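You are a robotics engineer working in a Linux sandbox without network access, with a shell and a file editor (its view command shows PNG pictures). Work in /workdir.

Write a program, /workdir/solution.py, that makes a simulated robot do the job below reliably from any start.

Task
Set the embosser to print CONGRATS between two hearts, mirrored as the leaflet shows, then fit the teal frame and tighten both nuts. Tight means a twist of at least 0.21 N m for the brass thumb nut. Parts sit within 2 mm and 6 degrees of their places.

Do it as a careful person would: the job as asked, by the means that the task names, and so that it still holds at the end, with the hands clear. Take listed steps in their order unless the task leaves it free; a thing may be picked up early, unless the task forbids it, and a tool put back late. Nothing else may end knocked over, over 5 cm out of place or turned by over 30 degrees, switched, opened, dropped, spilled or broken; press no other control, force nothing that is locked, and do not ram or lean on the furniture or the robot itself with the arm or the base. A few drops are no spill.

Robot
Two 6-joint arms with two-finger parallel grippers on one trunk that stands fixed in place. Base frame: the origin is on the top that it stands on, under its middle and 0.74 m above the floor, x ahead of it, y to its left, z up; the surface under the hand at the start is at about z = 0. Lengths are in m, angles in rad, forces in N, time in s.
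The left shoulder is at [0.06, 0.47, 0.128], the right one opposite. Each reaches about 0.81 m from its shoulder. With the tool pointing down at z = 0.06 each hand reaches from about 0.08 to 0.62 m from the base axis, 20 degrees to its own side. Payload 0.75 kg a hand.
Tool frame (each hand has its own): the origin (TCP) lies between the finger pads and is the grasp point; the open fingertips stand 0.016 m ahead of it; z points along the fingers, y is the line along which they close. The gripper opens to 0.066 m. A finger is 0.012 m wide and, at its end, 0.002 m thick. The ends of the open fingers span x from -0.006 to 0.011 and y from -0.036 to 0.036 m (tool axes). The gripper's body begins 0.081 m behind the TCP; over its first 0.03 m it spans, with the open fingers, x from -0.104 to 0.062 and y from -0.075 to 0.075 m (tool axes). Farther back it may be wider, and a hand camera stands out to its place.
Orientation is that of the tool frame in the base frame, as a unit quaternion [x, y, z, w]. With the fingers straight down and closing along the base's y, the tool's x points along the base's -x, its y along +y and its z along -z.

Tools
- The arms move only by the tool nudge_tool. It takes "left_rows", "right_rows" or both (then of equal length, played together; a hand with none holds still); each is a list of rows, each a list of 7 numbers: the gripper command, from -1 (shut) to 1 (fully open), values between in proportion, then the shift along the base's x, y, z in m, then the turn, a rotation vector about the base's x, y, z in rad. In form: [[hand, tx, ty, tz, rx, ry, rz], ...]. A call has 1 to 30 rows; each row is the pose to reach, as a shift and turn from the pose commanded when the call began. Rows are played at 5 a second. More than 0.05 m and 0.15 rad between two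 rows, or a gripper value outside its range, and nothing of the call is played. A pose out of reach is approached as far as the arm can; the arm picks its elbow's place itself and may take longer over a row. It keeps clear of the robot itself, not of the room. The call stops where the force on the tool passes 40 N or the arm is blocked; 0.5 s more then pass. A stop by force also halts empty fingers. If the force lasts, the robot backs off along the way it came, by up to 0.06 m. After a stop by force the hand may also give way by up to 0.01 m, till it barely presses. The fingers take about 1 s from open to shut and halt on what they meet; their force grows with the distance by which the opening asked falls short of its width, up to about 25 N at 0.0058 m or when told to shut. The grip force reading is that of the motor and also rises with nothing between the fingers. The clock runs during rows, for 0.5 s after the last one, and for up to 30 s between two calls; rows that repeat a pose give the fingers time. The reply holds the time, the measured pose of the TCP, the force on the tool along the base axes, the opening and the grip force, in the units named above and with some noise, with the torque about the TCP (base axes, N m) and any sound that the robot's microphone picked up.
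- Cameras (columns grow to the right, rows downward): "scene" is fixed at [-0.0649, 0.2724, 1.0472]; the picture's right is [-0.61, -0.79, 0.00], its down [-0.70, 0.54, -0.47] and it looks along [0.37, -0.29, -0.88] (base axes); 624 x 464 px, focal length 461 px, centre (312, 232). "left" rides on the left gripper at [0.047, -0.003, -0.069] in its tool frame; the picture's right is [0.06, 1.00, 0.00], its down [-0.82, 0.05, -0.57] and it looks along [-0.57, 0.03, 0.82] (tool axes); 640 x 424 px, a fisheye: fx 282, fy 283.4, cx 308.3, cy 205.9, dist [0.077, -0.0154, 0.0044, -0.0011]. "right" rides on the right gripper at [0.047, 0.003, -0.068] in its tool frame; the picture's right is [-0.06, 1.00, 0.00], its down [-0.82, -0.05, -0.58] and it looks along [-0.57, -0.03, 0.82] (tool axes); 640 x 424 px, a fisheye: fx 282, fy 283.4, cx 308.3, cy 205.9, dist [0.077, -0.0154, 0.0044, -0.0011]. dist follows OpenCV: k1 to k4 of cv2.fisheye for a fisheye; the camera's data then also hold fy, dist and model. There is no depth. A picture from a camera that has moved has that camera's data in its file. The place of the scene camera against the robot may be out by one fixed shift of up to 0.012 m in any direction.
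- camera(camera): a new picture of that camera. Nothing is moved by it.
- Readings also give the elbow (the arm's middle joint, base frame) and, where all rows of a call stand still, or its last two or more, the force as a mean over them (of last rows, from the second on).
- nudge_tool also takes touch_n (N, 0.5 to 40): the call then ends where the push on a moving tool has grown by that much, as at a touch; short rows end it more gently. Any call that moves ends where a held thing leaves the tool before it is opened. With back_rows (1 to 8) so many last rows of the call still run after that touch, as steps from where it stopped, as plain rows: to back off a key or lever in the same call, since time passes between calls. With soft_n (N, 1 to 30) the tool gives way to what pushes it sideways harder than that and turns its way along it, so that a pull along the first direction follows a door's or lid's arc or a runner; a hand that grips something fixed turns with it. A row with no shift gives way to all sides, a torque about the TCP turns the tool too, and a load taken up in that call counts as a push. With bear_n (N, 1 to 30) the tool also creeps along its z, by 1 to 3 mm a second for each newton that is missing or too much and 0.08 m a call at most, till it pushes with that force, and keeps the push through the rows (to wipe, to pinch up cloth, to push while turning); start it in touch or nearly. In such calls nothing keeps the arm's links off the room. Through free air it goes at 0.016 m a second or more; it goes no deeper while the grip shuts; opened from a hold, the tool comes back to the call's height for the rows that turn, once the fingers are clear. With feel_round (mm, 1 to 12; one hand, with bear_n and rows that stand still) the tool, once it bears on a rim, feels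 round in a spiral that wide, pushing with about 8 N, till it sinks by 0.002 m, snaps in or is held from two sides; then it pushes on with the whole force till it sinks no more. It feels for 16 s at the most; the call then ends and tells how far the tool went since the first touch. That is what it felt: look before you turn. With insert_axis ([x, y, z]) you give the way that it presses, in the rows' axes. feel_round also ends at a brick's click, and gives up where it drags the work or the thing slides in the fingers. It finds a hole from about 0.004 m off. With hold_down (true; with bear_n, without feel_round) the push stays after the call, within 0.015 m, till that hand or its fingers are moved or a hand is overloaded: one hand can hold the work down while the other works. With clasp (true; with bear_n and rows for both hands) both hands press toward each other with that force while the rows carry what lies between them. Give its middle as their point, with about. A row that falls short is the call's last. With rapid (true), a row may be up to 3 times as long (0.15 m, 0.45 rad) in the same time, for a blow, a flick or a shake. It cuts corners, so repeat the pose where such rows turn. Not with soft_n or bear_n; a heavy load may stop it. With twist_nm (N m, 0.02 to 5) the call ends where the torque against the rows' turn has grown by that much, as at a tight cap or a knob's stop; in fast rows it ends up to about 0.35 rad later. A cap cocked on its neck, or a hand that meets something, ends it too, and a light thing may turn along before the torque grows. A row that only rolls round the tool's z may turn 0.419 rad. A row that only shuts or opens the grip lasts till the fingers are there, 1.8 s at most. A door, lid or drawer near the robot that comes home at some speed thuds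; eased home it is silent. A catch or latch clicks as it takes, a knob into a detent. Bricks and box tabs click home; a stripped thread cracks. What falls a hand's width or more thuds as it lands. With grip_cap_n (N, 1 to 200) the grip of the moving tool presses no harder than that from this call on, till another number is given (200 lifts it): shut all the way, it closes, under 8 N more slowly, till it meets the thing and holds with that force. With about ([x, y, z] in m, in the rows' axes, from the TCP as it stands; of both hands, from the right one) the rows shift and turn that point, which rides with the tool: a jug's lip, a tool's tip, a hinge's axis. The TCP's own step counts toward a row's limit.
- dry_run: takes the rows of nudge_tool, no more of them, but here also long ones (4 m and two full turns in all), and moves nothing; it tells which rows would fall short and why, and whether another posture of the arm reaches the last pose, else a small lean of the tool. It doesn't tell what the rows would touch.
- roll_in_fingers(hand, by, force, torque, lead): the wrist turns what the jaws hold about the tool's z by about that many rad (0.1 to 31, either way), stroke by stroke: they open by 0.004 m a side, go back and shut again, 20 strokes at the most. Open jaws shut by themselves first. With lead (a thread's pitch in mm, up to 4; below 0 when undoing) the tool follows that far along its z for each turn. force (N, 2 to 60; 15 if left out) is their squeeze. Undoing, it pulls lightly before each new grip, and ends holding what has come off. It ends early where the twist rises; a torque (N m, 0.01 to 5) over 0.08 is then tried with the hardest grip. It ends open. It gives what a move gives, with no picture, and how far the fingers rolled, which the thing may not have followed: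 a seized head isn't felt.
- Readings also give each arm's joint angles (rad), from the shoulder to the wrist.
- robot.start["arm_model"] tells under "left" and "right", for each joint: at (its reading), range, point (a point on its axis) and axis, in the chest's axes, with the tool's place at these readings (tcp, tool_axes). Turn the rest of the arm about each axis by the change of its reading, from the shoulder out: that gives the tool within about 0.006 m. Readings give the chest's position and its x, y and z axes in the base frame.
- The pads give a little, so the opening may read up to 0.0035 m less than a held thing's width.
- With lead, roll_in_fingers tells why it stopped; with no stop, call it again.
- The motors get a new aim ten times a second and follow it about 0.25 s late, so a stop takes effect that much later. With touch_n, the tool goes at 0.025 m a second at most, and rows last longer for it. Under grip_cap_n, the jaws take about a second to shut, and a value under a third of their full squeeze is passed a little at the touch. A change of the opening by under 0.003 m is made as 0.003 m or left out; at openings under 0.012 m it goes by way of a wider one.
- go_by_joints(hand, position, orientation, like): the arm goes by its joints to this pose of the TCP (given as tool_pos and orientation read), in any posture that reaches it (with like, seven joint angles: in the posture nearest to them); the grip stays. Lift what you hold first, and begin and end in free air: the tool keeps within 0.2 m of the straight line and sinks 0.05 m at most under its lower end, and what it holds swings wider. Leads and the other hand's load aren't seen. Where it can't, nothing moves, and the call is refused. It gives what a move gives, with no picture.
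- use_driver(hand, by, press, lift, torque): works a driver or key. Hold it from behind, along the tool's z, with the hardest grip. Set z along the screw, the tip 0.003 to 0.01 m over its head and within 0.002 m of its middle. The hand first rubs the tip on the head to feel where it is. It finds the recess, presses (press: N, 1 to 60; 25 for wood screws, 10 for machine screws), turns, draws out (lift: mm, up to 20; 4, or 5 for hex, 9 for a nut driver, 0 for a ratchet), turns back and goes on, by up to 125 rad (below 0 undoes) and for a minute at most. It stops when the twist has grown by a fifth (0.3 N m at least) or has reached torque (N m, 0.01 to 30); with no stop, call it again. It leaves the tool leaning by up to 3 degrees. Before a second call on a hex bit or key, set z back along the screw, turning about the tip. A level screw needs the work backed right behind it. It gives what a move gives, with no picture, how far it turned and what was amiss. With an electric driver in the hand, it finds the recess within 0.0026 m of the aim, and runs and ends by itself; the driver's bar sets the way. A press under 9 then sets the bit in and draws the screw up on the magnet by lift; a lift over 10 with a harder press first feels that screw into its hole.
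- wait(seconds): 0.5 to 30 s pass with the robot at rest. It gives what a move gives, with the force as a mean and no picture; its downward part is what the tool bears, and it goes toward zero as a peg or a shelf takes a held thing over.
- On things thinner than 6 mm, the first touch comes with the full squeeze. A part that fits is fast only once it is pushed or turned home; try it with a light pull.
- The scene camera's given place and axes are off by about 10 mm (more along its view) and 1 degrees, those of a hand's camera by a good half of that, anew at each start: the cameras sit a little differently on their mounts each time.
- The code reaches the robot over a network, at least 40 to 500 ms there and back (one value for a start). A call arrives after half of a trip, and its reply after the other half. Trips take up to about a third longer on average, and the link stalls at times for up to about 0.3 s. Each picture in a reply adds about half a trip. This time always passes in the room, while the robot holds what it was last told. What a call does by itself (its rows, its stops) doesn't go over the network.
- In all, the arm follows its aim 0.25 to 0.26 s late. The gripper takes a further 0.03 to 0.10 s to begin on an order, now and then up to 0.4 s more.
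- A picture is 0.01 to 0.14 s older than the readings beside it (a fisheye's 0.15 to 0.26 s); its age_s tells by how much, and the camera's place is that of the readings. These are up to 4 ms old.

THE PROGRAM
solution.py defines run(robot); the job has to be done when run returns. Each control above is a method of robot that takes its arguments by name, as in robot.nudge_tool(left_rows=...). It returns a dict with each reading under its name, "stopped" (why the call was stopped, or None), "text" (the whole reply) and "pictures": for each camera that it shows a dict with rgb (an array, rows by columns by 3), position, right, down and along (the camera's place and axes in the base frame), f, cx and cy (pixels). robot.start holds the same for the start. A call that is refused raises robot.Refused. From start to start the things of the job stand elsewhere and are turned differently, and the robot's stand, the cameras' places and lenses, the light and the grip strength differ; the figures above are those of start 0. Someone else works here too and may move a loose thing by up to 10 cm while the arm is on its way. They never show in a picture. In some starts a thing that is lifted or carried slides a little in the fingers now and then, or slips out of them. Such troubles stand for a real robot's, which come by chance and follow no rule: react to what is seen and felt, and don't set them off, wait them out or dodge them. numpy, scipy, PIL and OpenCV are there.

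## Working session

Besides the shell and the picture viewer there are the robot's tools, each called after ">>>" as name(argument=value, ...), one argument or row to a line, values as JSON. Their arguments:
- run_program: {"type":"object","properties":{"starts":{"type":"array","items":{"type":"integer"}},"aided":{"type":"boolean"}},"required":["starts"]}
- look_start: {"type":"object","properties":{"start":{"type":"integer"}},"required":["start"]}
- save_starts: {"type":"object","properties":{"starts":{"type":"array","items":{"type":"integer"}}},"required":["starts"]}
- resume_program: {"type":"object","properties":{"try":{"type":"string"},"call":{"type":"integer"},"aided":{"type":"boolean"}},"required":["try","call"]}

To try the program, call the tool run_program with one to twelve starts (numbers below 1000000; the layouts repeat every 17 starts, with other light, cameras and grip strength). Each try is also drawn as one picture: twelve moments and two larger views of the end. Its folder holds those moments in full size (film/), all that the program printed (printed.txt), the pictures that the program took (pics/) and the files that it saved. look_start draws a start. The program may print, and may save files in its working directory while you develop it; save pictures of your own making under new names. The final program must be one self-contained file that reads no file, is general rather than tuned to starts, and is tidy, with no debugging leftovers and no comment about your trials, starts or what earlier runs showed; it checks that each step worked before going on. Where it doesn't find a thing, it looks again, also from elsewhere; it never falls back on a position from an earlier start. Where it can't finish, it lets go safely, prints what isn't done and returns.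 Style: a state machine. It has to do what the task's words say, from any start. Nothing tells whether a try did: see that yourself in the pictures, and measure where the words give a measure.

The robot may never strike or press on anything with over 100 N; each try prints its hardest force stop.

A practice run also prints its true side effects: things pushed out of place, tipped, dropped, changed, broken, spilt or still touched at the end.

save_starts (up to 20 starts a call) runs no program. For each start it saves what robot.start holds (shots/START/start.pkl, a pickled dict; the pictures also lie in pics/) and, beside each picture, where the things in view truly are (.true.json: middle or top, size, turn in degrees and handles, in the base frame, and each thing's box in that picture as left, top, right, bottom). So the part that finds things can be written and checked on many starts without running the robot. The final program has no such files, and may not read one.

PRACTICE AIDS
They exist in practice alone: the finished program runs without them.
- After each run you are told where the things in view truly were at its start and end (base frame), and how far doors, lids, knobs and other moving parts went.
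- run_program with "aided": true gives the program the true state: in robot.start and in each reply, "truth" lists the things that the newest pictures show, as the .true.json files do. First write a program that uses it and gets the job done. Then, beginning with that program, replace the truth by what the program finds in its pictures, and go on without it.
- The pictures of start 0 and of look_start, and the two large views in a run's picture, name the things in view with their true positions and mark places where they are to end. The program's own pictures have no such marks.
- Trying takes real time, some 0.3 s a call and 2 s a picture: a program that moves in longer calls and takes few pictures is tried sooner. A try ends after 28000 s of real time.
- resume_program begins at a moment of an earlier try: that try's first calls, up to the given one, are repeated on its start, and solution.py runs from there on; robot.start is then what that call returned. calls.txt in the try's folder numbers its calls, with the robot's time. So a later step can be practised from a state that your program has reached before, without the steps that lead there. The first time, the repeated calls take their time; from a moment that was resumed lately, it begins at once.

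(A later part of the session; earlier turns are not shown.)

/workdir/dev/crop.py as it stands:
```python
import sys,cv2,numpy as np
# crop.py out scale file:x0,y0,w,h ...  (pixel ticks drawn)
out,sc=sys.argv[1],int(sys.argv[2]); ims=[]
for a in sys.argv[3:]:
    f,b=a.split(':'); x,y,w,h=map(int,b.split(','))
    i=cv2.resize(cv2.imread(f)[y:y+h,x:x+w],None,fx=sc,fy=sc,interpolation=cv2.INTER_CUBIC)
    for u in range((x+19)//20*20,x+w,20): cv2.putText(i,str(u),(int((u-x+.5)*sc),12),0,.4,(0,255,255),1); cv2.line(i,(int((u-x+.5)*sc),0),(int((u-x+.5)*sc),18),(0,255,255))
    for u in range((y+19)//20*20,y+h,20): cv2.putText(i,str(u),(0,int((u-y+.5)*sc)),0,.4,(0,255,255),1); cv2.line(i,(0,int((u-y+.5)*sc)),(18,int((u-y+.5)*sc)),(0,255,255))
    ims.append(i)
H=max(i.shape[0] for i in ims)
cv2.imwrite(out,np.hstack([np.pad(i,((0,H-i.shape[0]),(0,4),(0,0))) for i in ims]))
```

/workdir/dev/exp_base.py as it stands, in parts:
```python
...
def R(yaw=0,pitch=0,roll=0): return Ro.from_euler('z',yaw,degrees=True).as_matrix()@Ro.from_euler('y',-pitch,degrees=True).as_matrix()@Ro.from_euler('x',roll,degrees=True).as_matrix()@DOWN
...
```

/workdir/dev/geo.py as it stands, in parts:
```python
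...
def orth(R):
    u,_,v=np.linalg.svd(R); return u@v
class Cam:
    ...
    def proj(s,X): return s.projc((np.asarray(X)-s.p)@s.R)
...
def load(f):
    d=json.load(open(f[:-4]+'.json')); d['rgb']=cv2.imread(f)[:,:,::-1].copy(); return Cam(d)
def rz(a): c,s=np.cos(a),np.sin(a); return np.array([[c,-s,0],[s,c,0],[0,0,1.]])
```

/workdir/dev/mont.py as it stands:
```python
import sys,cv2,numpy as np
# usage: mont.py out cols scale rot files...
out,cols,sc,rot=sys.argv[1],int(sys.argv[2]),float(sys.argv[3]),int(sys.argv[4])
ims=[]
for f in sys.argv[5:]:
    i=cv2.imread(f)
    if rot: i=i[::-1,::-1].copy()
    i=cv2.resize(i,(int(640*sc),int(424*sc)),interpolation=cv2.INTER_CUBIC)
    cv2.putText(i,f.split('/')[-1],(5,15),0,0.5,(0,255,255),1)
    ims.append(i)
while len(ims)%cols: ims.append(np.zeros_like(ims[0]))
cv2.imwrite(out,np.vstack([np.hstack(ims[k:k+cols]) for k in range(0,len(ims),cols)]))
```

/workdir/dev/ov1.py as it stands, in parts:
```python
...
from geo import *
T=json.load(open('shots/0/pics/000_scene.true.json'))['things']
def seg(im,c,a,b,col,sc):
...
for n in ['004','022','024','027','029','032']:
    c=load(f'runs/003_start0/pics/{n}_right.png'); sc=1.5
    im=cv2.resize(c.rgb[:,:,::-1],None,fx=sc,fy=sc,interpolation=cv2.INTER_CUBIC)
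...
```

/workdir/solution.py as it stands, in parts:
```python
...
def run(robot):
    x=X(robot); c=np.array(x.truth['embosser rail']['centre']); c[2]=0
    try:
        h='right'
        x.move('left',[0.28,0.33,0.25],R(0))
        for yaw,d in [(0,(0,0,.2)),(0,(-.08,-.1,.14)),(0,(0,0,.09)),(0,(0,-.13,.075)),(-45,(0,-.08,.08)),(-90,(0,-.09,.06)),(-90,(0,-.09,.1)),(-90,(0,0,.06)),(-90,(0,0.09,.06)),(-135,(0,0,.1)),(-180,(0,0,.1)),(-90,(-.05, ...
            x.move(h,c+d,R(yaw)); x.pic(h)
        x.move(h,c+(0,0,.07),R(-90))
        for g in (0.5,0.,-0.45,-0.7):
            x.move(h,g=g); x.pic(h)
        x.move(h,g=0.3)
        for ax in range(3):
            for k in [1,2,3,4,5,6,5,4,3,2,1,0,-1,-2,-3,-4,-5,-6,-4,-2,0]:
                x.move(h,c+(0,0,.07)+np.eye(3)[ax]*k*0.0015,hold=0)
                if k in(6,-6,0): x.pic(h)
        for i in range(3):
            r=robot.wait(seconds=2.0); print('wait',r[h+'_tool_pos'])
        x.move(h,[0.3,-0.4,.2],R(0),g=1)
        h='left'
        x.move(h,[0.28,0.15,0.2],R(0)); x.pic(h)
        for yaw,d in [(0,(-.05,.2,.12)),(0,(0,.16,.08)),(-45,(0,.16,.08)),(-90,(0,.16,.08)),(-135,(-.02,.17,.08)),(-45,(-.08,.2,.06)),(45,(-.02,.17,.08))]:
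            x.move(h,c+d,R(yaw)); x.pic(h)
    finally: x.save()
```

View /workdir/dev/a.png

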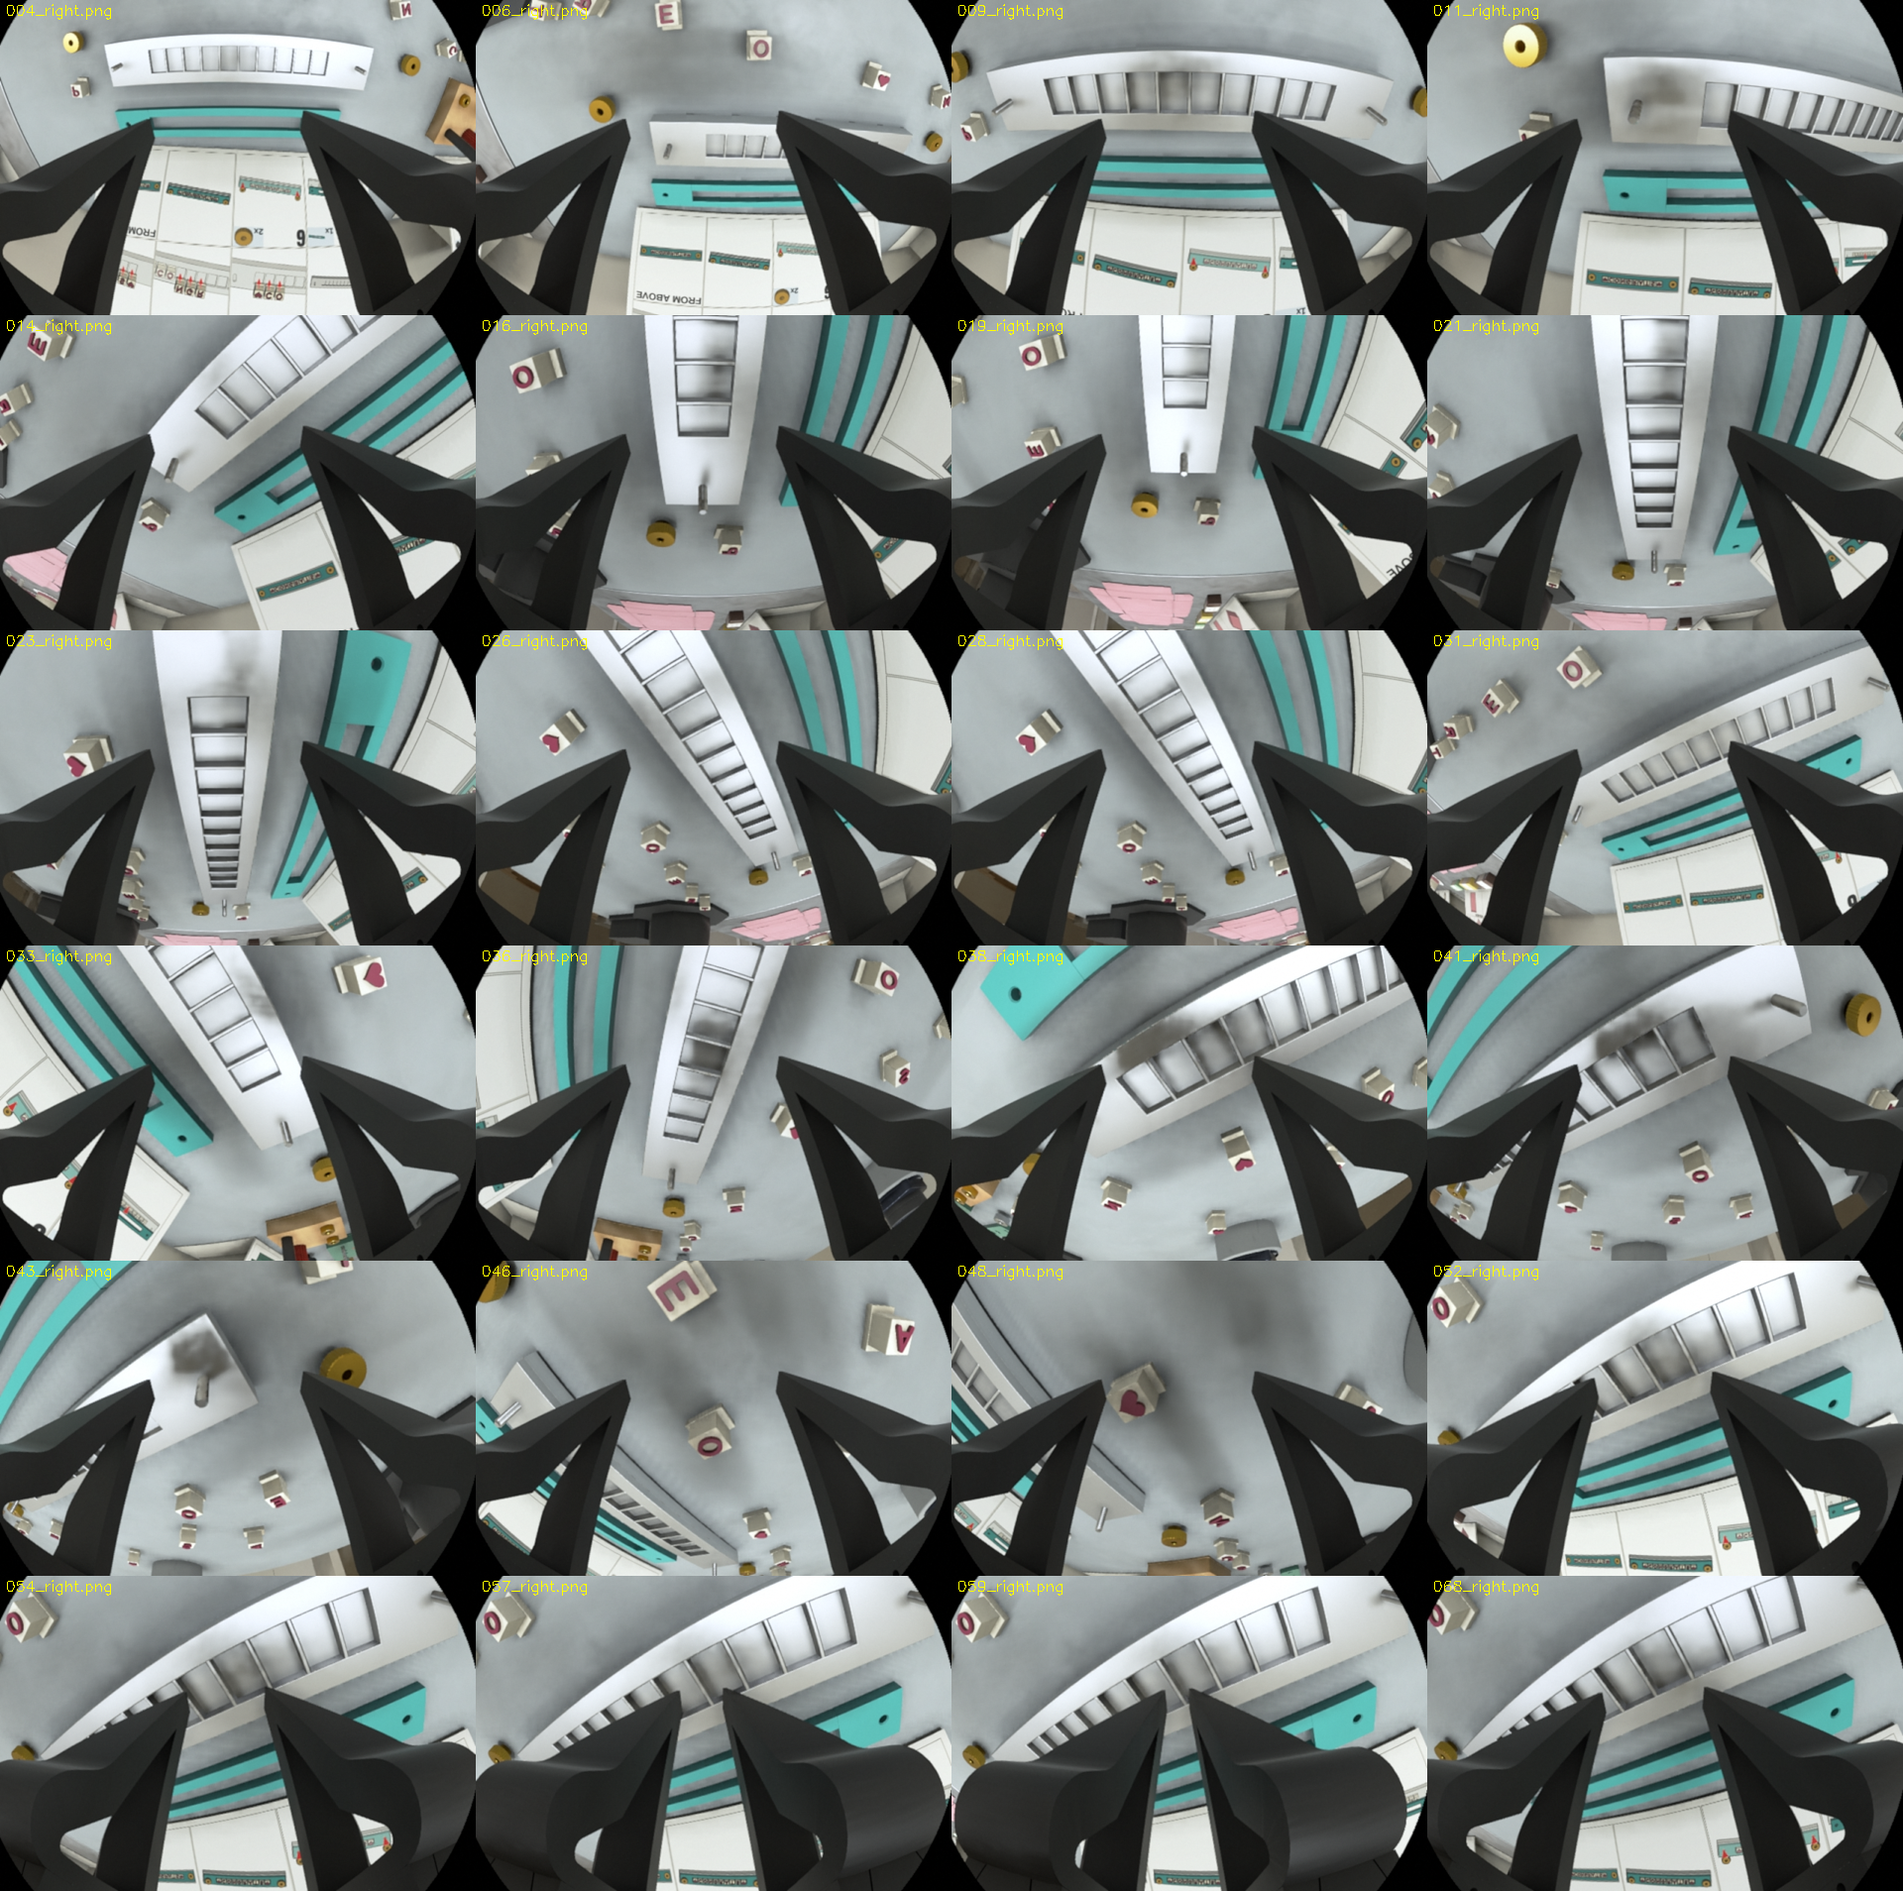

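```bash
cd /workdir; cat > dev/fitgeo.py <<'E'
import sys,glob,pickle; sys.path.insert(0,'dev')
from geo import *
from scipy.optimize import least_squares
from scipy import ndimage as ni
T={t['name']+str(i if t['name'][0] in 'hb' else ''):t for i,t in enumerate(json.load(open('shots/0/pics/000_scene.true.json'))['things'])}
def setpose(c,R0,p0,x):
    c.R=R0@Ro.from_rotvec(x[:3]).as_matrix(); c.p=p0+R0@x[3:6]
c=load('runs/003_start0/pics/022_right.png'); R0,p0=c.R.copy(),c.p.copy()
uv=(np.array([(1030,120),(1848,133),(1800,254),(1145,130),(1735,141),(1715,212),(1163,201)])-[960,0]+.5)/1.5-.5
t=T['embosser rail']; Rr=rz(np.radians(t['yaw'])); o=np.array([*t['centre'][:2],0])
def model(a,b): return o+np.array([(.162,-.028,.018),(-.162,-.028,.018),(-.162,.028,.018),(a,-b,.018),(-a,-b,.018),(-a,b,.018),(a,b,.018)])@Rr.T
def f(x):
    setpose(c,R0,p0,x); return (c.proj(model(*x[6:]))-uv).ravel()
r=least_squares(f,[0]*6+[.1,.014]); print(np.degrees(r.x[:3]),r.x[3:]*1000,r.fun.round(1))
x0=r.x[:6]
# parametric model
G=dict(H=.018,pitch=.0205,pw=.0193,pl=.028,pd=.004,ox=0.,oy=0.,W=.056,wl=.205,ww=.021,fx=.4,fy=-.142,fa=np.radians(-88),FW=.044,FL=.32,FH=.01)
def edges(G):
    E=[]
    def add(a,b,n,tag,R=Rr,o=o,k=None):
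        a,b=np.array(a,float),np.array(b,float)
        for s in (np.arange(k)+.5)/k*.84+.08: E.append((o+R@(a+(b-a)*s),R@(b-a)/np.linalg.norm(b-a),R@np.array(n,float),tag))
    H,W=G['H'],G['W']/2; up=(0,0,1)
    for s in(-1,1):
        add((-.162,s*W,H),(.162,s*W,H),up,'side',k=60); add((s*.162,-W,H),(s*.162,W,H),up,'end',k=15)
        add((-.162,s*W,0),(.162,s*W,0),(0,s,-.35),'sidebot',k=30); add((s*.162,-W,0),(s*.162,W,0),(s,0,-.35),'endbot',k=8)
        for k in range(10):
            x=G['ox']+(k-4.5)*G['pitch']; w=G['pw']/2; l=G['pl']/2; y=G['oy']
            add((x-w,y+s*l,H),(x+w,y+s*l,H),(0,-s,-.15),'pside',k=4); add((x+s*w,y-l,H),(x+s*w,y+l,H),(-s,0,-.15),'pfar',k=5)
            add((x+s*w,y-l,H),(x+s*w,y+l,H),(s,0,-.15),'pnear',k=5)
            add((x-w,y+s*l,H),(x+w,y+s*l,H),(0,s,-.15),'psidenear',k=4)
            add((x-w*.6,y+s*l,H-G['pd']),(x+w*.6,y+s*l,H-G['pd']),(0,-s,-.4),'pbot',k=2); add((x+s*w,y-l*.7,H-G['pd']),(x+s*w,y+l*.7,H-G['pd']),(-s,0,-.4),'pbot',k=3)
        Rf=rz(G['fa']); of=np.array([G['fx'],G['fy'],0]); L,w,h=G['FL']/2,G['FW']/2,G['FH']
        add((-L,s*w,h),(L,s*w,h),up,'fside',Rf,of,40); add((s*L,-w,h),(s*L,w,h),up,'fend',Rf,of,10)
        add((-L,s*w,0),(L,s*w,0),(0,s,-.3),'fbot',Rf,of,20)
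        L,w=G['wl']/2,G['ww']/2
        add((-L,s*w,h),(L,s*w,h),up,'wside',Rf,of,30); add((s*L,-w,h),(s*L,w,h),up,'wend',Rf,of,8)
    return [np.array(a) for a in zip(*E)]
def prep(c):
    g=c.rgb.astype(np.float32); c.g=cv2.GaussianBlur(g,(0,0),.5)
    dark=(g.max(2)<62)&(g.max(2)-g.min(2)<14)
    dark=cv2.morphologyEx(dark.astype(np.uint8),cv2.MORPH_OPEN,np.ones((7,7)))
    c.ok=cv2.erode(1-dark,np.ones((13,13)),borderValue=0)>0
def search(c,P,D,N,rng):
    uv=c.proj(P); d=c.proj(P+D*1e-4)-uv; d/=np.linalg.norm(d,axis=1,keepdims=True); n=np.stack([-d[:,1],d[:,0]],1)
    v=c.p-P; v/=np.linalg.norm(v,axis=1,keepdims=True)
    ok=((v*N).sum(1)>0)&(uv[:,0]>0)&(uv[:,0]<639)&(uv[:,1]>0)&(uv[:,1]<423)&(np.linalg.norm(c.p-P,axis=1)<.24)
    ok[ok]&=c.ok[uv[ok,1].astype(int),uv[ok,0].astype(int)]
    s=np.arange(-rng-1,rng+1.01,.25); pr=0
    for t in(-1.5,0,1.5):
        Q=(uv[:,None]+n[:,None]*s[None,:,None]+d[:,None]*t).astype(np.float32)
        pr=pr+cv2.remap(c.g,Q[...,0],Q[...,1],cv2.INTER_CUBIC)/3
    g=np.linalg.norm(pr[:,4:]-pr[:,:-4],axis=2); s=s[2:-2]
    pk=(g[:,1:-1]>g[:,2:])&(g[:,1:-1]>=g[:,:-2]); sc=np.where(pk,g[:,1:-1]*np.exp(-(s[1:-1]/rng)**2),0); i=sc.argmax(1)+1; a=np.arange(len(i))
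    ok&=sc.max(1)>8
    off=s[i]+.125*(g[a,i-1]-g[a,i+1])/(g[a,i-1]-2*g[a,i]+g[a,i+1]-1e-9)
    return ok,uv+n*off[:,None],n
def draw(c,P,ok,Q,name,sc=2.5):
    im=cv2.resize(c.rgb[:,:,::-1],None,fx=sc,fy=sc,interpolation=cv2.INTER_CUBIC)
    for u,q in zip(c.proj(P[ok]),Q[ok]):
        cv2.circle(im,tuple(((u+.5)*sc).astype(int)),1,(0,0,255),-1); cv2.circle(im,tuple(((q+.5)*sc).astype(int)),1,(0,255,0),-1)
    cv2.imwrite(name,im)
if __name__=='__main__':
    G['pitch']=(2*r.x[6]+.0012)/10; G['pw']=G['pitch']-.0012; G['pl']=2*r.x[7]; G['wl']=2*r.x[6]
    fs=[f'runs/003_start0/pics/{n}_right.png' for n in('004','022','024','027','029','032')]+[f'runs/004_start0/pics/{n}_right.png' for n in '004 006 009 011 014 016 019 021 023 026 031 033 036 038 041 043 046 052'.split()]
    C=[load(f) for f in fs]
    for c in C: prep(c); c.R0,c.p0=c.R.copy(),c.p.copy(); c.x=x0.copy()
    def fit1(c,E,rng,use):
        setpose(c,c.R0,c.p0,c.x); ok,Q,n=search(c,*E[:3],rng); ok&=use
        def f(x): setpose(c,c.R0,c.p0,x); return np.r_[((c.proj(E[0][ok])-Q[ok])*n[ok]).sum(1),(x-x0)*[20,20,20,100,100,100]]
        r=least_squares(f,c.x,loss='cauchy',f_scale=max(rng/5,.5)); c.x=r.x; return r
    E=edges(G); big=np.isin(E[3],['side','end','fside','fend'])
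    for c in C:
        for rng in(14,10,8,6,4,3): fit1(c,E,rng,big)
    keys=list(G)
    for it,rng in enumerate([5,4,3,2,2,1.5]):
        E=edges(G); M=[]
        for c in C: setpose(c,c.R0,c.p0,c.x); M.append(search(c,*E[:3],rng))
        g0=np.array([G[k] for k in keys]); dP=np.stack([(edges({**G,k:G[k]+1e-5})[0]-E[0])/1e-5 for k in keys],-1)
        def f(x):
            P=E[0]+dP@(x[:len(keys)]-g0); out=[(x[:len(keys)]-g0)*300]
            for i,(c,(ok,Q,n)) in enumerate(zip(C,M)):
                setpose(c,c.R0,c.p0,x[len(keys)+6*i:][:6]); out.append(((c.proj(P[ok])-Q[ok])*n[ok]).sum(1))
            return np.concatenate(out)
        r=least_squares(f,np.r_[g0,np.concatenate([c.x for c in C])],loss='cauchy',f_scale=.5,x_scale=.001,max_nfev=12)
        G=dict(zip(keys,r.x))
        for i,c in enumerate(C): c.x=r.x[len(keys)+6*i:][:6]
        print({k:round(float(v)*1000,2) for k,v in G.items()},np.median(abs(r.fun)))
    for i,(c,(ok,Q,n)) in enumerate(zip(C,M)):
        setpose(c,c.R0,c.p0,c.x); e=((c.proj(edges(G)[0][ok])-Q[ok])*n[ok]).sum(1)
        print(fs[i],np.degrees(c.x[:3]).round(2),(c.x[3:]*1000).round(1),ok.sum(),np.median(abs(e)).round(2))
        draw(c,edges(G)[0],ok,Q,f'dev/g{i}.png')
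    pickle.dump((G,[(f,c.R,c.p) for f,c in zip(fs,C)]),open('dev/geo.pkl','wb'))
E
time python3 dev/fitgeo.py
```

```text
[-1.67645908  1.55539065 -4.39122168] [ -4.67358633   0.40916543   7.48238311 105.0729771   14.0093916 ] [ 0.2 -1.  -0.2  0.   0.6 -0.5 -0.4  0.5  0.4  0.4 -0.8 -0.1  0.3  0.5]
{'H': 17.79, 'pitch': 20.92, 'pw': 20.77, 'pl': 29.26, 'pd': 5.52, 'ox': 0.84, 'oy': -0.18, 'W': 55.65, 'wl': 211.42, 'ww': 21.18, 'fx': 400.38, 'fy': -142.73, 'fa': -1539.58, 'FW': 44.51, 'FL': 320.13, 'FH': 8.85} 0.2669414923111111
{'H': 19.16, 'pitch': 20.87, 'pw': 20.88, 'pl': 29.43, 'pd': 5.81, 'ox': 1.03, 'oy': -0.24, 'W': 55.57, 'wl': 211.51, 'ww': 21.2, 'fx': 400.83, 'fy': -142.72, 'fa': -1540.16, 'FW': 44.44, 'FL': 320.88, 'FH': 9.02} 0.22439671221071517
{'H': 19.45, 'pitch': 20.85, 'pw': 20.88, 'pl': 29.46, 'pd': 6.0, 'ox': 1.08, 'oy': -0.23, 'W': 55.62, 'wl': 211.59, 'ww': 21.35, 'fx': 401.2, 'fy': -142.73, 'fa': -1540.59, 'FW': 44.61, 'FL': 321.12, 'FH': 9.05} 0.20966669119491185
{'H': 19.76, 'pitch': 20.88, 'pw': 20.9, 'pl': 29.49, 'pd': 6.03, 'ox': 1.09, 'oy': -0.22, 'W': 55.64, 'wl': 211.82, 'ww': 21.43, 'fx': 401.48, 'fy': -142.65, 'fa': -1540.07, 'FW': 44.71, 'FL': 321.48, 'FH': 9.11} 0.1884496134276795
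{'H': 19.75, 'pitch': 20.88, 'pw': 20.91, 'pl': 29.5, 'pd': 6.02, 'ox': 1.17, 'oy': -0.23, 'W': 55.65, 'wl': 211.77, 'ww': 21.46, 'fx': 401.5, 'fy': -142.68, 'fa': -1540.25, 'FW': 44.74, 'FL': 321.52, 'FH': 9.11} 0.191113269779847
{'H': 19.74, 'pitch': 20.9, 'pw': 20.93, 'pl': 29.51, 'pd': 6.06, 'ox': 1.14, 'oy': -0.22, 'W': 55.66, 'wl': 211.87, 'ww': 21.47, 'fx': 401.55, 'fy': -142.64, 'fa': -1539.96, 'FW': 44.77, 'FL': 321.6, 'FH': 9.11} 0.18449768987458978
runs/003_start0/pics/004_right.png [-1.13  1.36 -4.23] [-6.6  3.4  5. ] 175 0.14
runs/003_start0/pics/022_right.png [-1.32  1.56 -4.54] [-2.3  2.3  5.7] 390 0.15
runs/003_start0/pics/024_right.png [-6.3   1.77 -4.5 ] [-6.2 -7.9  5.8] 306 0.46
runs/003_start0/pics/027_right.png [-1.15  1.32 -4.97] [-3.8  0.8  6.2] 306 0.2
runs/003_start0/pics/029_right.png [-0.1  -1.11 -5.66] [4.  1.1 9. ] 67 0.18
runs/003_start0/pics/032_right.png [-1.49  1.3  -4.65] [-4.1  1.9  8.7] 200 0.21
runs/004_start0/pics/004_right.png [   508683.5  -15323066.86   3408543.31] [1.46550068e+08 9.20858623e+07 1.51214680e+08] 0 nan
runs/004_start0/pics/006_right.png [-1.6   1.48 -4.51] [-4.8  2.1  7.5] 109 0.15
runs/004_start0/pics/009_right.png [-1.56  1.38 -4.65] [-4.5  1.4  6.1] 405 0.18
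runs/004_start0/pics/011_right.png [-5.65  4.46 -3.56] [-12.8  -9.5   9. ] 233 0.35
runs/004_start0/pics/014_right.png [-2.31  2.43 -4.23] [-0.8  0.9  6.1] 246 0.16
runs/004_start0/pics/016_right.png [-4.9   0.04 -6.74] [ -3.1 -11.2  -9.5] 51 0.12
runs/004_start0/pics/019_right.png [-5.43  2.51 -4.13] [-9.4 -9.9  1. ] 68 0.23
runs/004_start0/pics/021_right.png [-2.93 -1.27 -7.25] [ 1.2  2.2 -2.2] 101 0.21
runs/004_start0/pics/023_right.png [-1.02  7.25  0.28] [-25.  -39.    4.1] 102 0.17
runs/004_start0/pics/026_right.png [-8.95 -0.72 -8.03] [18.8  1.9  8.5] 112 0.18
runs/004_start0/pics/031_right.png [-1.68  1.75 -4.4 ] [-3.7  5.6  5.6] 314 0.19
runs/004_start0/pics/033_right.png [ 0.66  1.17 -4.59] [-5.6  0.5  3.1] 217 0.12
runs/004_start0/pics/036_right.png [ 1.56  2.7  -3.65] [-10.   14.5  11.2] 191 0.24
runs/004_start0/pics/038_right.png [-24.04  -0.73   1.15] [-26.4 -26.8  17.2] 56 0.38
runs/004_start0/pics/041_right.png [-3.8   6.73 -1.27] [-18.3   3.8  -8.5] 143 0.28
runs/004_start0/pics/043_right.png [ 0.74  4.6  -3.1 ] [-5.9 -2.1  1.6] 104 0.18
runs/004_start0/pics/046_right.png [ 0.89  1.81 -4.73] [ 7.7  4.5 -8.3] 75 0.13
runs/004_start0/pics/052_right.png [-2.06  2.18 -4.27] [-3.1  2.   6.7] 290 0.14
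numpy/_core/fromnumeric.py:3860: RuntimeWarning: Mean of empty slice.
  return _methods._mean(a, axis=axis, dtype=dtype,
numpy/_core/_methods.py:144: RuntimeWarning: invalid value encountered in scalar divide
  ret = ret.dtype.type(ret / rcount)

real	0m19.443s
user	0m27.211s
sys	0m0.467s
```

```bash
cd /workdir; cat > dev/kin0.py <<'E'
import sys,pickle; sys.path.insert(0,'dev')
from geo import *
np.set_printoptions(precision=4,suppress=True,linewidth=170)
J=[0,1,3,4,5,6]
class Kin:
    def __init__(s,m,chest=(0,0,.128)):
        s.at=np.array(m['at'])[J]; s.P=np.array(m['point'])[J]+chest; s.A=np.array(m['axis'])[J]; s.A/=np.linalg.norm(s.A,axis=1,keepdims=True)
        s.tcp=np.array(m['tcp'])+chest; s.R=orth(np.array(m['tool_axes']).T)
    def fk(s,q,jac=False):
        R=np.eye(3); t=np.zeros(3); ax=[]; pt=[]
        for a,p,d in zip(s.A,s.P,q-s.at):
            ax.append(R@a); pt.append(R@p+t)
            r=Ro.from_rotvec(a*d).as_matrix(); t=t+R@(p-r@p); R=R@r
        p=R@s.tcp+t; Rt=R@s.R
        if not jac: return p,Rt
        ax=np.array(ax); pt=np.array(pt); return p,Rt,np.vstack([np.cross(ax,p-pt).T,ax.T]),ax,pt
    def ik(s,p,R,q):
        q=np.array(q,float)
        for _ in range(20):
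            a,B,Jm,_,_=s.fk(q,True); e=np.r_[p-a,Ro.from_matrix(R@B.T).as_rotvec()]
            q+=np.linalg.solve(Jm.T@Jm+1e-7*np.eye(6),Jm.T@e)
            if abs(e).max()<1e-7: break
        return q
if __name__=='__main__':
  for st in (0,4,12):
    L=pickle.load(open(f'runs/004_start{st}/log.pkl','rb')); s0=L[0]['r']
    for h in('left','right'):
        K=Kin(s0['arm_model'][h]); print(st,h,'zero pose',K.fk(np.zeros(6),True)[0],K.fk(np.zeros(6),True)[4].round(4).tolist(),K.fk(np.zeros(6),True)[3].round(3).tolist(),K.fk(np.zeros(6))[1].round(3).tolist())
        E=[];M=[]
        for e in L[1:]:
            if e['h']!=h: continue
            if e['kind']=='move':
                r=e['r']; p,R=K.fk(np.array(r[h+'_joint angles'])[J]); E.append(np.r_[(p-r[h+'_tool_pos'])*1000,np.degrees(Ro.from_matrix(R@Ro.from_quat(r[h+'_orientation']).as_matrix().T).as_rotvec())])
            else:
                r=e['last']; c=Cam(e['r']['pictures'][h]); R=Ro.from_quat(r[h+'_orientation']).as_matrix()
                M.append(np.r_[R.T@(c.p-r[h+'_tool_pos'])*1000,Ro.from_matrix(R.T@c.R).as_euler('xyz',True)])
        print(' fk err',np.mean(E,0),np.std(E,0)); print(' mount',np.mean(M,0),np.std(M,0))
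  for s in range(17):
    d=pickle.load(open(f'shots/{s}/start.pkl','rb')); o=[]
    for h in('left','right'):
        c=Cam(d['pictures'][h]); R=Ro.from_quat(d[h+'_orientation']).as_matrix(); o+=[*(R.T@(c.p-d[h+'_tool_pos'])*1000),*Ro.from_matrix(R.T@c.R).as_euler('xyz',True),c.f,c.cx,c.cy]
    print(s,np.round(o,1))
E
python3 dev/kin0.py; python3 dev/mont.py dev/a.png 4 0.75 0 shots/{0,1,2,3,4,5,6,7,8,9,10,11,12,13,14,15}/pics/000_right.png
```

```text
0 left zero pose [0.1195 0.47   0.9276] [[0.06, 0.47, 0.08], [0.06, 0.47, 0.128], [0.1196, 0.47, 0.428], [0.1196, 0.47, 0.6279], [0.1196, 0.47, 0.7279], [0.1196, 0.47, 0.8326]] [[0.0, 0.0, -1.0], [-0.0, 1.0, 0.0], [-0.0, 1.0, 0.0], [-0.0, 0.0, -1.0], [-0.0, 1.0, 0.0], [-0.0, 0.0, -1.0]] [[1.0, 0.001, -0.001], [-0.001, 1.0, -0.0], [0.001, 0.0, 1.0]]
 fk err [-0.0147 -0.0706 -0.079  -0.0087  0.0003 -0.0215] [0.2425 0.2341 0.344  0.0533 0.0468 0.0464]
 mount [ 46.7794  -2.7538 -68.5122 -35.054   -0.0306  86.5175] [0.3122 0.316  0.1066 0.0643 0.0867 0.0404]
0 right zero pose [ 0.1195 -0.47    0.9278] [[0.06, -0.47, 0.08], [0.06, -0.47, 0.128], [0.1195, -0.47, 0.428], [0.1195, -0.47, 0.628], [0.1195, -0.4701, 0.7281], [0.1195, -0.47, 0.8329]] [[0.0, 0.0, 1.0], [-0.0, 1.0, 0.0], [-0.0, 1.0, -0.0], [-0.0, -0.0, 1.0], [0.0, 1.0, 0.0], [-0.0, -0.0, 1.0]] [[1.0, -0.001, -0.001], [0.001, 1.0, -0.0], [0.001, 0.0, 1.0]]
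 fk err [-0.0334  0.1486 -0.0342  0.0015  0.0074  0.0175] [0.2853 0.2856 0.3285 0.0732 0.0631 0.0691]
 mount [ 47.7208   2.8163 -68.3081 -35.0727  -0.0185  93.3694] [0.7873 0.6697 0.2581 0.0676 0.0667 0.0469]
4 left zero pose [0.1193 0.47   0.9277] [[0.06, 0.47, 0.08], [0.06, 0.47, 0.128], [0.1195, 0.47, 0.428], [0.1195, 0.47, 0.628], [0.1194, 0.47, 0.7279], [0.1194, 0.47, 0.8327]] [[0.0, 0.0, -1.0], [0.0, 1.0, 0.0], [0.0, 1.0, 0.0], [0.0, -0.0, -1.0], [0.0, 1.0, -0.0], [0.0, -0.0, -1.0]] [[1.0, 0.001, -0.001], [-0.001, 1.0, 0.0], [0.001, -0.0, 1.0]]
 fk err [-0.048  -0.0123  0.0895 -0.0055  0.0004  0.0369] [0.3148 0.2516 0.2808 0.0597 0.0624 0.0367]
 mount [ 46.9055  -2.679  -68.5005 -35.0615   0.0135  86.5225] [0.192  0.1943 0.2048 0.0622 0.0519 0.0209]
4 right zero pose [ 0.1196 -0.47    0.9278] [[0.06, -0.47, 0.08], [0.06, -0.47, 0.128], [0.1196, -0.47, 0.4281], [0.1196, -0.47, 0.6281], [0.1197, -0.47, 0.7281], [0.1197, -0.4699, 0.8328]] [[0.0, 0.0, 1.0], [0.0, 1.0, 0.0], [0.0, 1.0, 0.0], [0.0, 0.0, 1.0], [0.0, 1.0, -0.0], [0.0, 0.0, 1.0]] [[1.0, -0.001, -0.001], [0.001, 1.0, 0.0], [0.001, -0.0, 1.0]]
 fk err [-0.1832  0.0564 -0.0915 -0.0041  0.0275  0.0066] [0.2601 0.2719 0.3459 0.069  0.0643 0.0635]
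 mount [ 47.4004   2.4923 -68.2761 -35.0736  -0.0293  93.3858] [0.5311 0.5343 0.2278 0.0698 0.0595 0.036 ]
12 left zero pose [0.1195 0.4701 0.9278] [[0.06, 0.47, 0.08], [0.06, 0.47, 0.128], [0.1196, 0.47, 0.428], [0.1196, 0.47, 0.628], [0.1195, 0.47, 0.728], [0.1196, 0.47, 0.8328]] [[0.0, 0.0, -1.0], [0.0, 1.0, 0.0], [0.0, 1.0, -0.0], [-0.0, 0.0, -1.0], [-0.0, 1.0, -0.0], [0.0, 0.0, -1.0]] [[1.0, 0.001, -0.001], [-0.001, 1.0, 0.0], [0.001, 0.0, 1.0]]
 fk err [ 0.0131  0.1882 -0.0776  0.0138  0.0333 -0.0189] [0.3246 0.2639 0.3124 0.0736 0.0747 0.0638]
 mount [ 47.2621  -2.7285 -68.7145 -35.1142   0.003   86.5659] [0.2205 0.2779 0.1521 0.0316 0.0402 0.032 ]
12 right zero pose [ 0.1195 -0.47    0.9278] [[0.06, -0.47, 0.08], [0.06, -0.47, 0.128], [0.1196, -0.47, 0.4281], [0.1196, -0.47, 0.6281], [0.1196, -0.47, 0.7281], [0.1196, -0.47, 0.8328]] [[0.0, 0.0, 1.0], [0.0, 1.0, 0.0], [0.0, 1.0, -0.0], [0.0, 0.0, 1.0], [0.0, 1.0, -0.0], [0.0, 0.0, 1.0]] [[1.0, -0.001, -0.001], [0.001, 1.0, 0.0], [0.001, -0.0, 1.0]]
 fk err [ 0.0318 -0.0303 -0.0022  0.0124  0.0158 -0.0083] [0.267  0.2428 0.2769 0.0621 0.0697 0.054 ]
 mount [ 46.6287   2.4453 -68.3188 -35.0955   0.0212  93.4036] [0.5434 0.5376 0.1758 0.0427 0.0672 0.0406]
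0 [ 46.7  -2.9 -68.6 -35.1  -0.1  86.4 282.  308.3 205.9  48.2   3.3 -68.2 -35.1   0.1  93.4 282.  308.3 205.9]
1 [ 47.1  -2.3 -68.6 -35.    0.   86.6 282.  308.3 205.9  46.8   2.1 -68.6 -35.1  -0.1  93.4 282.  308.3 205.9]
2 [ 46.5  -2.6 -68.6 -35.    0.1  86.6 282.  308.3 205.9  48.1   3.1 -68.2 -35.1   0.1  93.5 282.  308.3 205.9]
3 [ 47.3  -3.3 -68.5 -35.    0.1  86.6 282.  308.3 205.9  46.1   3.5 -68.4 -35.1   0.   93.5 282.  308.3 205.9]
4 [ 46.8  -2.6 -68.4 -35.1  -0.   86.6 282.  308.3 205.9  47.7   2.8 -68.5 -35.1   0.1  93.4 282.  308.3 205.9]
5 [ 46.8  -2.2 -68.5 -35.2  -0.1  86.5 282.  308.3 205.9  48.2   2.6 -68.1 -35.2   0.1  93.4 282.  308.3 205.9]
6 [ 47.1  -2.5 -68.2 -35.3   0.1  86.5 282.  308.3 205.9  47.7   2.3 -68.4 -35.2  -0.   93.4 282.  308.3 205.9]
7 [ 46.9  -2.5 -68.6 -35.2   0.1  86.6 282.  308.3 205.9  48.1   2.2 -68.3 -35.1  -0.   93.5 282.  308.3 205.9]
8 [ 47.9  -2.9 -68.4 -35.1   0.1  86.6 282.  308.3 205.9  46.1   2.2 -68.4 -35.1   0.2  93.5 282.  308.3 205.9]
9 [ 47.5  -2.6 -68.3 -35.1   0.   86.7 282.  308.3 205.9  46.1   1.6 -68.2 -35.1   0.1  93.6 282.  308.3 205.9]
10 [ 46.7  -2.5 -68.8 -35.   -0.   86.7 282.  308.3 205.9  48.3   2.2 -68.1 -35.1  -0.   93.5 282.  308.3 205.9]
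11 [ 47.6  -2.5 -68.5 -35.    0.   86.6 282.  308.3 205.9  46.9   1.7 -68.3 -35.   -0.1  93.5 282.  308.3 205.9]
12 [ 47.6  -2.8 -68.7 -35.1   0.1  86.6 282.  308.3 205.9  47.    2.2 -68.3 -35.2   0.   93.5 282.  308.3 205.9]
13 [ 46.7  -2.3 -68.4 -35.   -0.1  86.6 282.  308.3 205.9  47.9   3.  -68.8 -35.   -0.1  93.4 282.  308.3 205.9]
14 [ 47.4  -2.6 -68.6 -35.1  -0.   86.4 282.  308.3 205.9  46.6   1.9 -68.1 -35.2  -0.   93.4 282.  308.3 205.9]
15 [ 47.6  -2.8 -68.3 -35.2   0.   86.6 282.  308.3 205.9  46.3   2.  -68.3 -35.2   0.   93.5 282.  308.3 205.9]
16 [ 47.4  -3.  -68.6 -35.    0.2  86.6 282.  308.3 205.9  45.9   2.4 -68.3 -35.    0.1  93.4 282.  308.3 205.9]
```

View /workdir/dev/a.png

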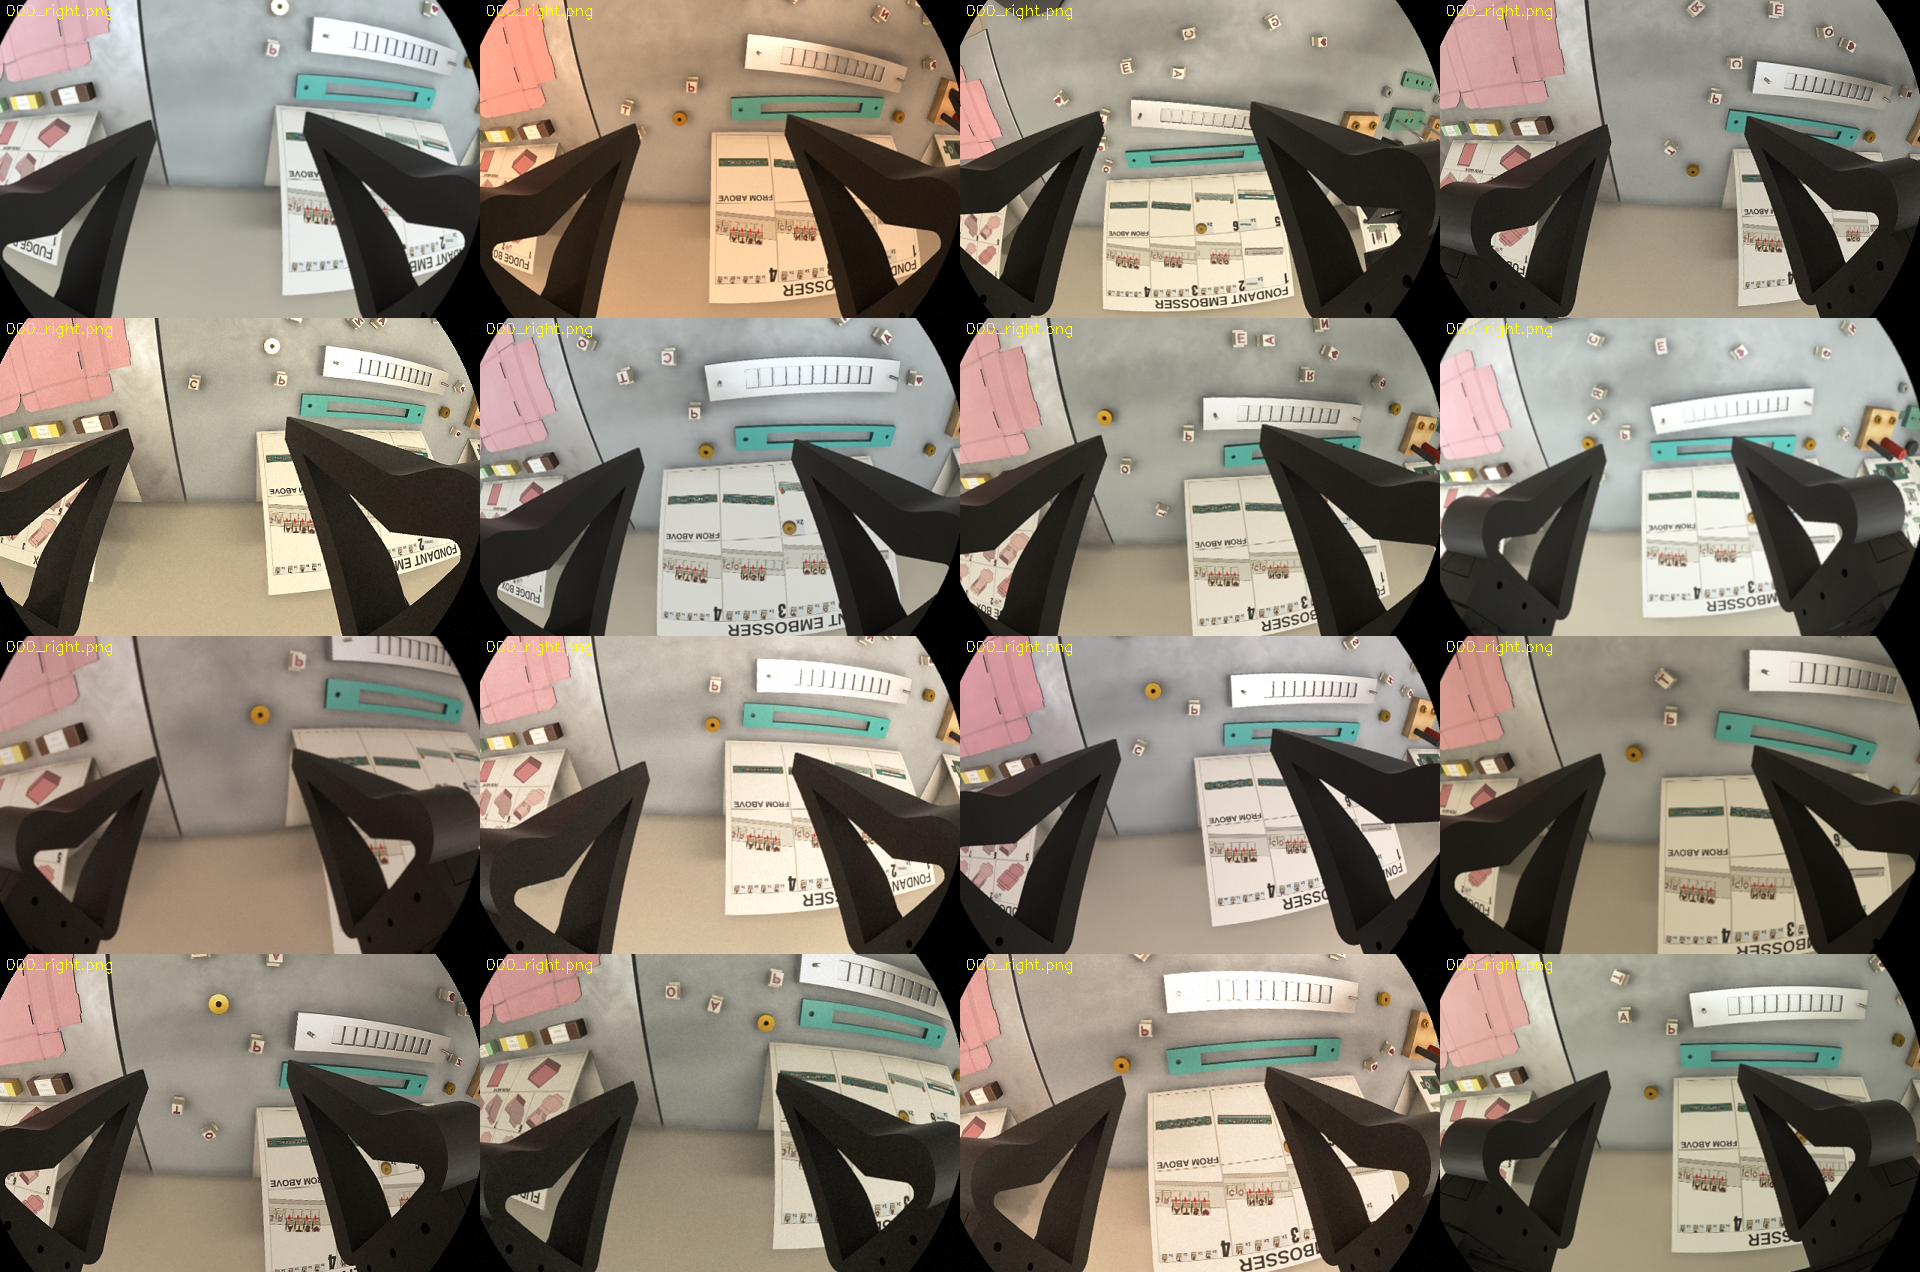

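```bash
cd /workdir; python3 dev/crop.py dev/a.png 3 runs/004_start0/pics/021_right.png:200,0,220,340 runs/004_start4/pics/$(ls runs/004_start4/pics | grep right.png | sed -n 9p):200,0,220,340 runs/004_start12/pics/$(ls runs/004_start12/pics | grep right.png | sed -n 7p):200,0,220,340;  python3 dev/crop.py dev/b.png 7 runs/004_start0/pics/016_right.png:260,220,110,110 runs/004_start0/pics/041_right.png:450,40,160,110
```

```text
(no output)
```

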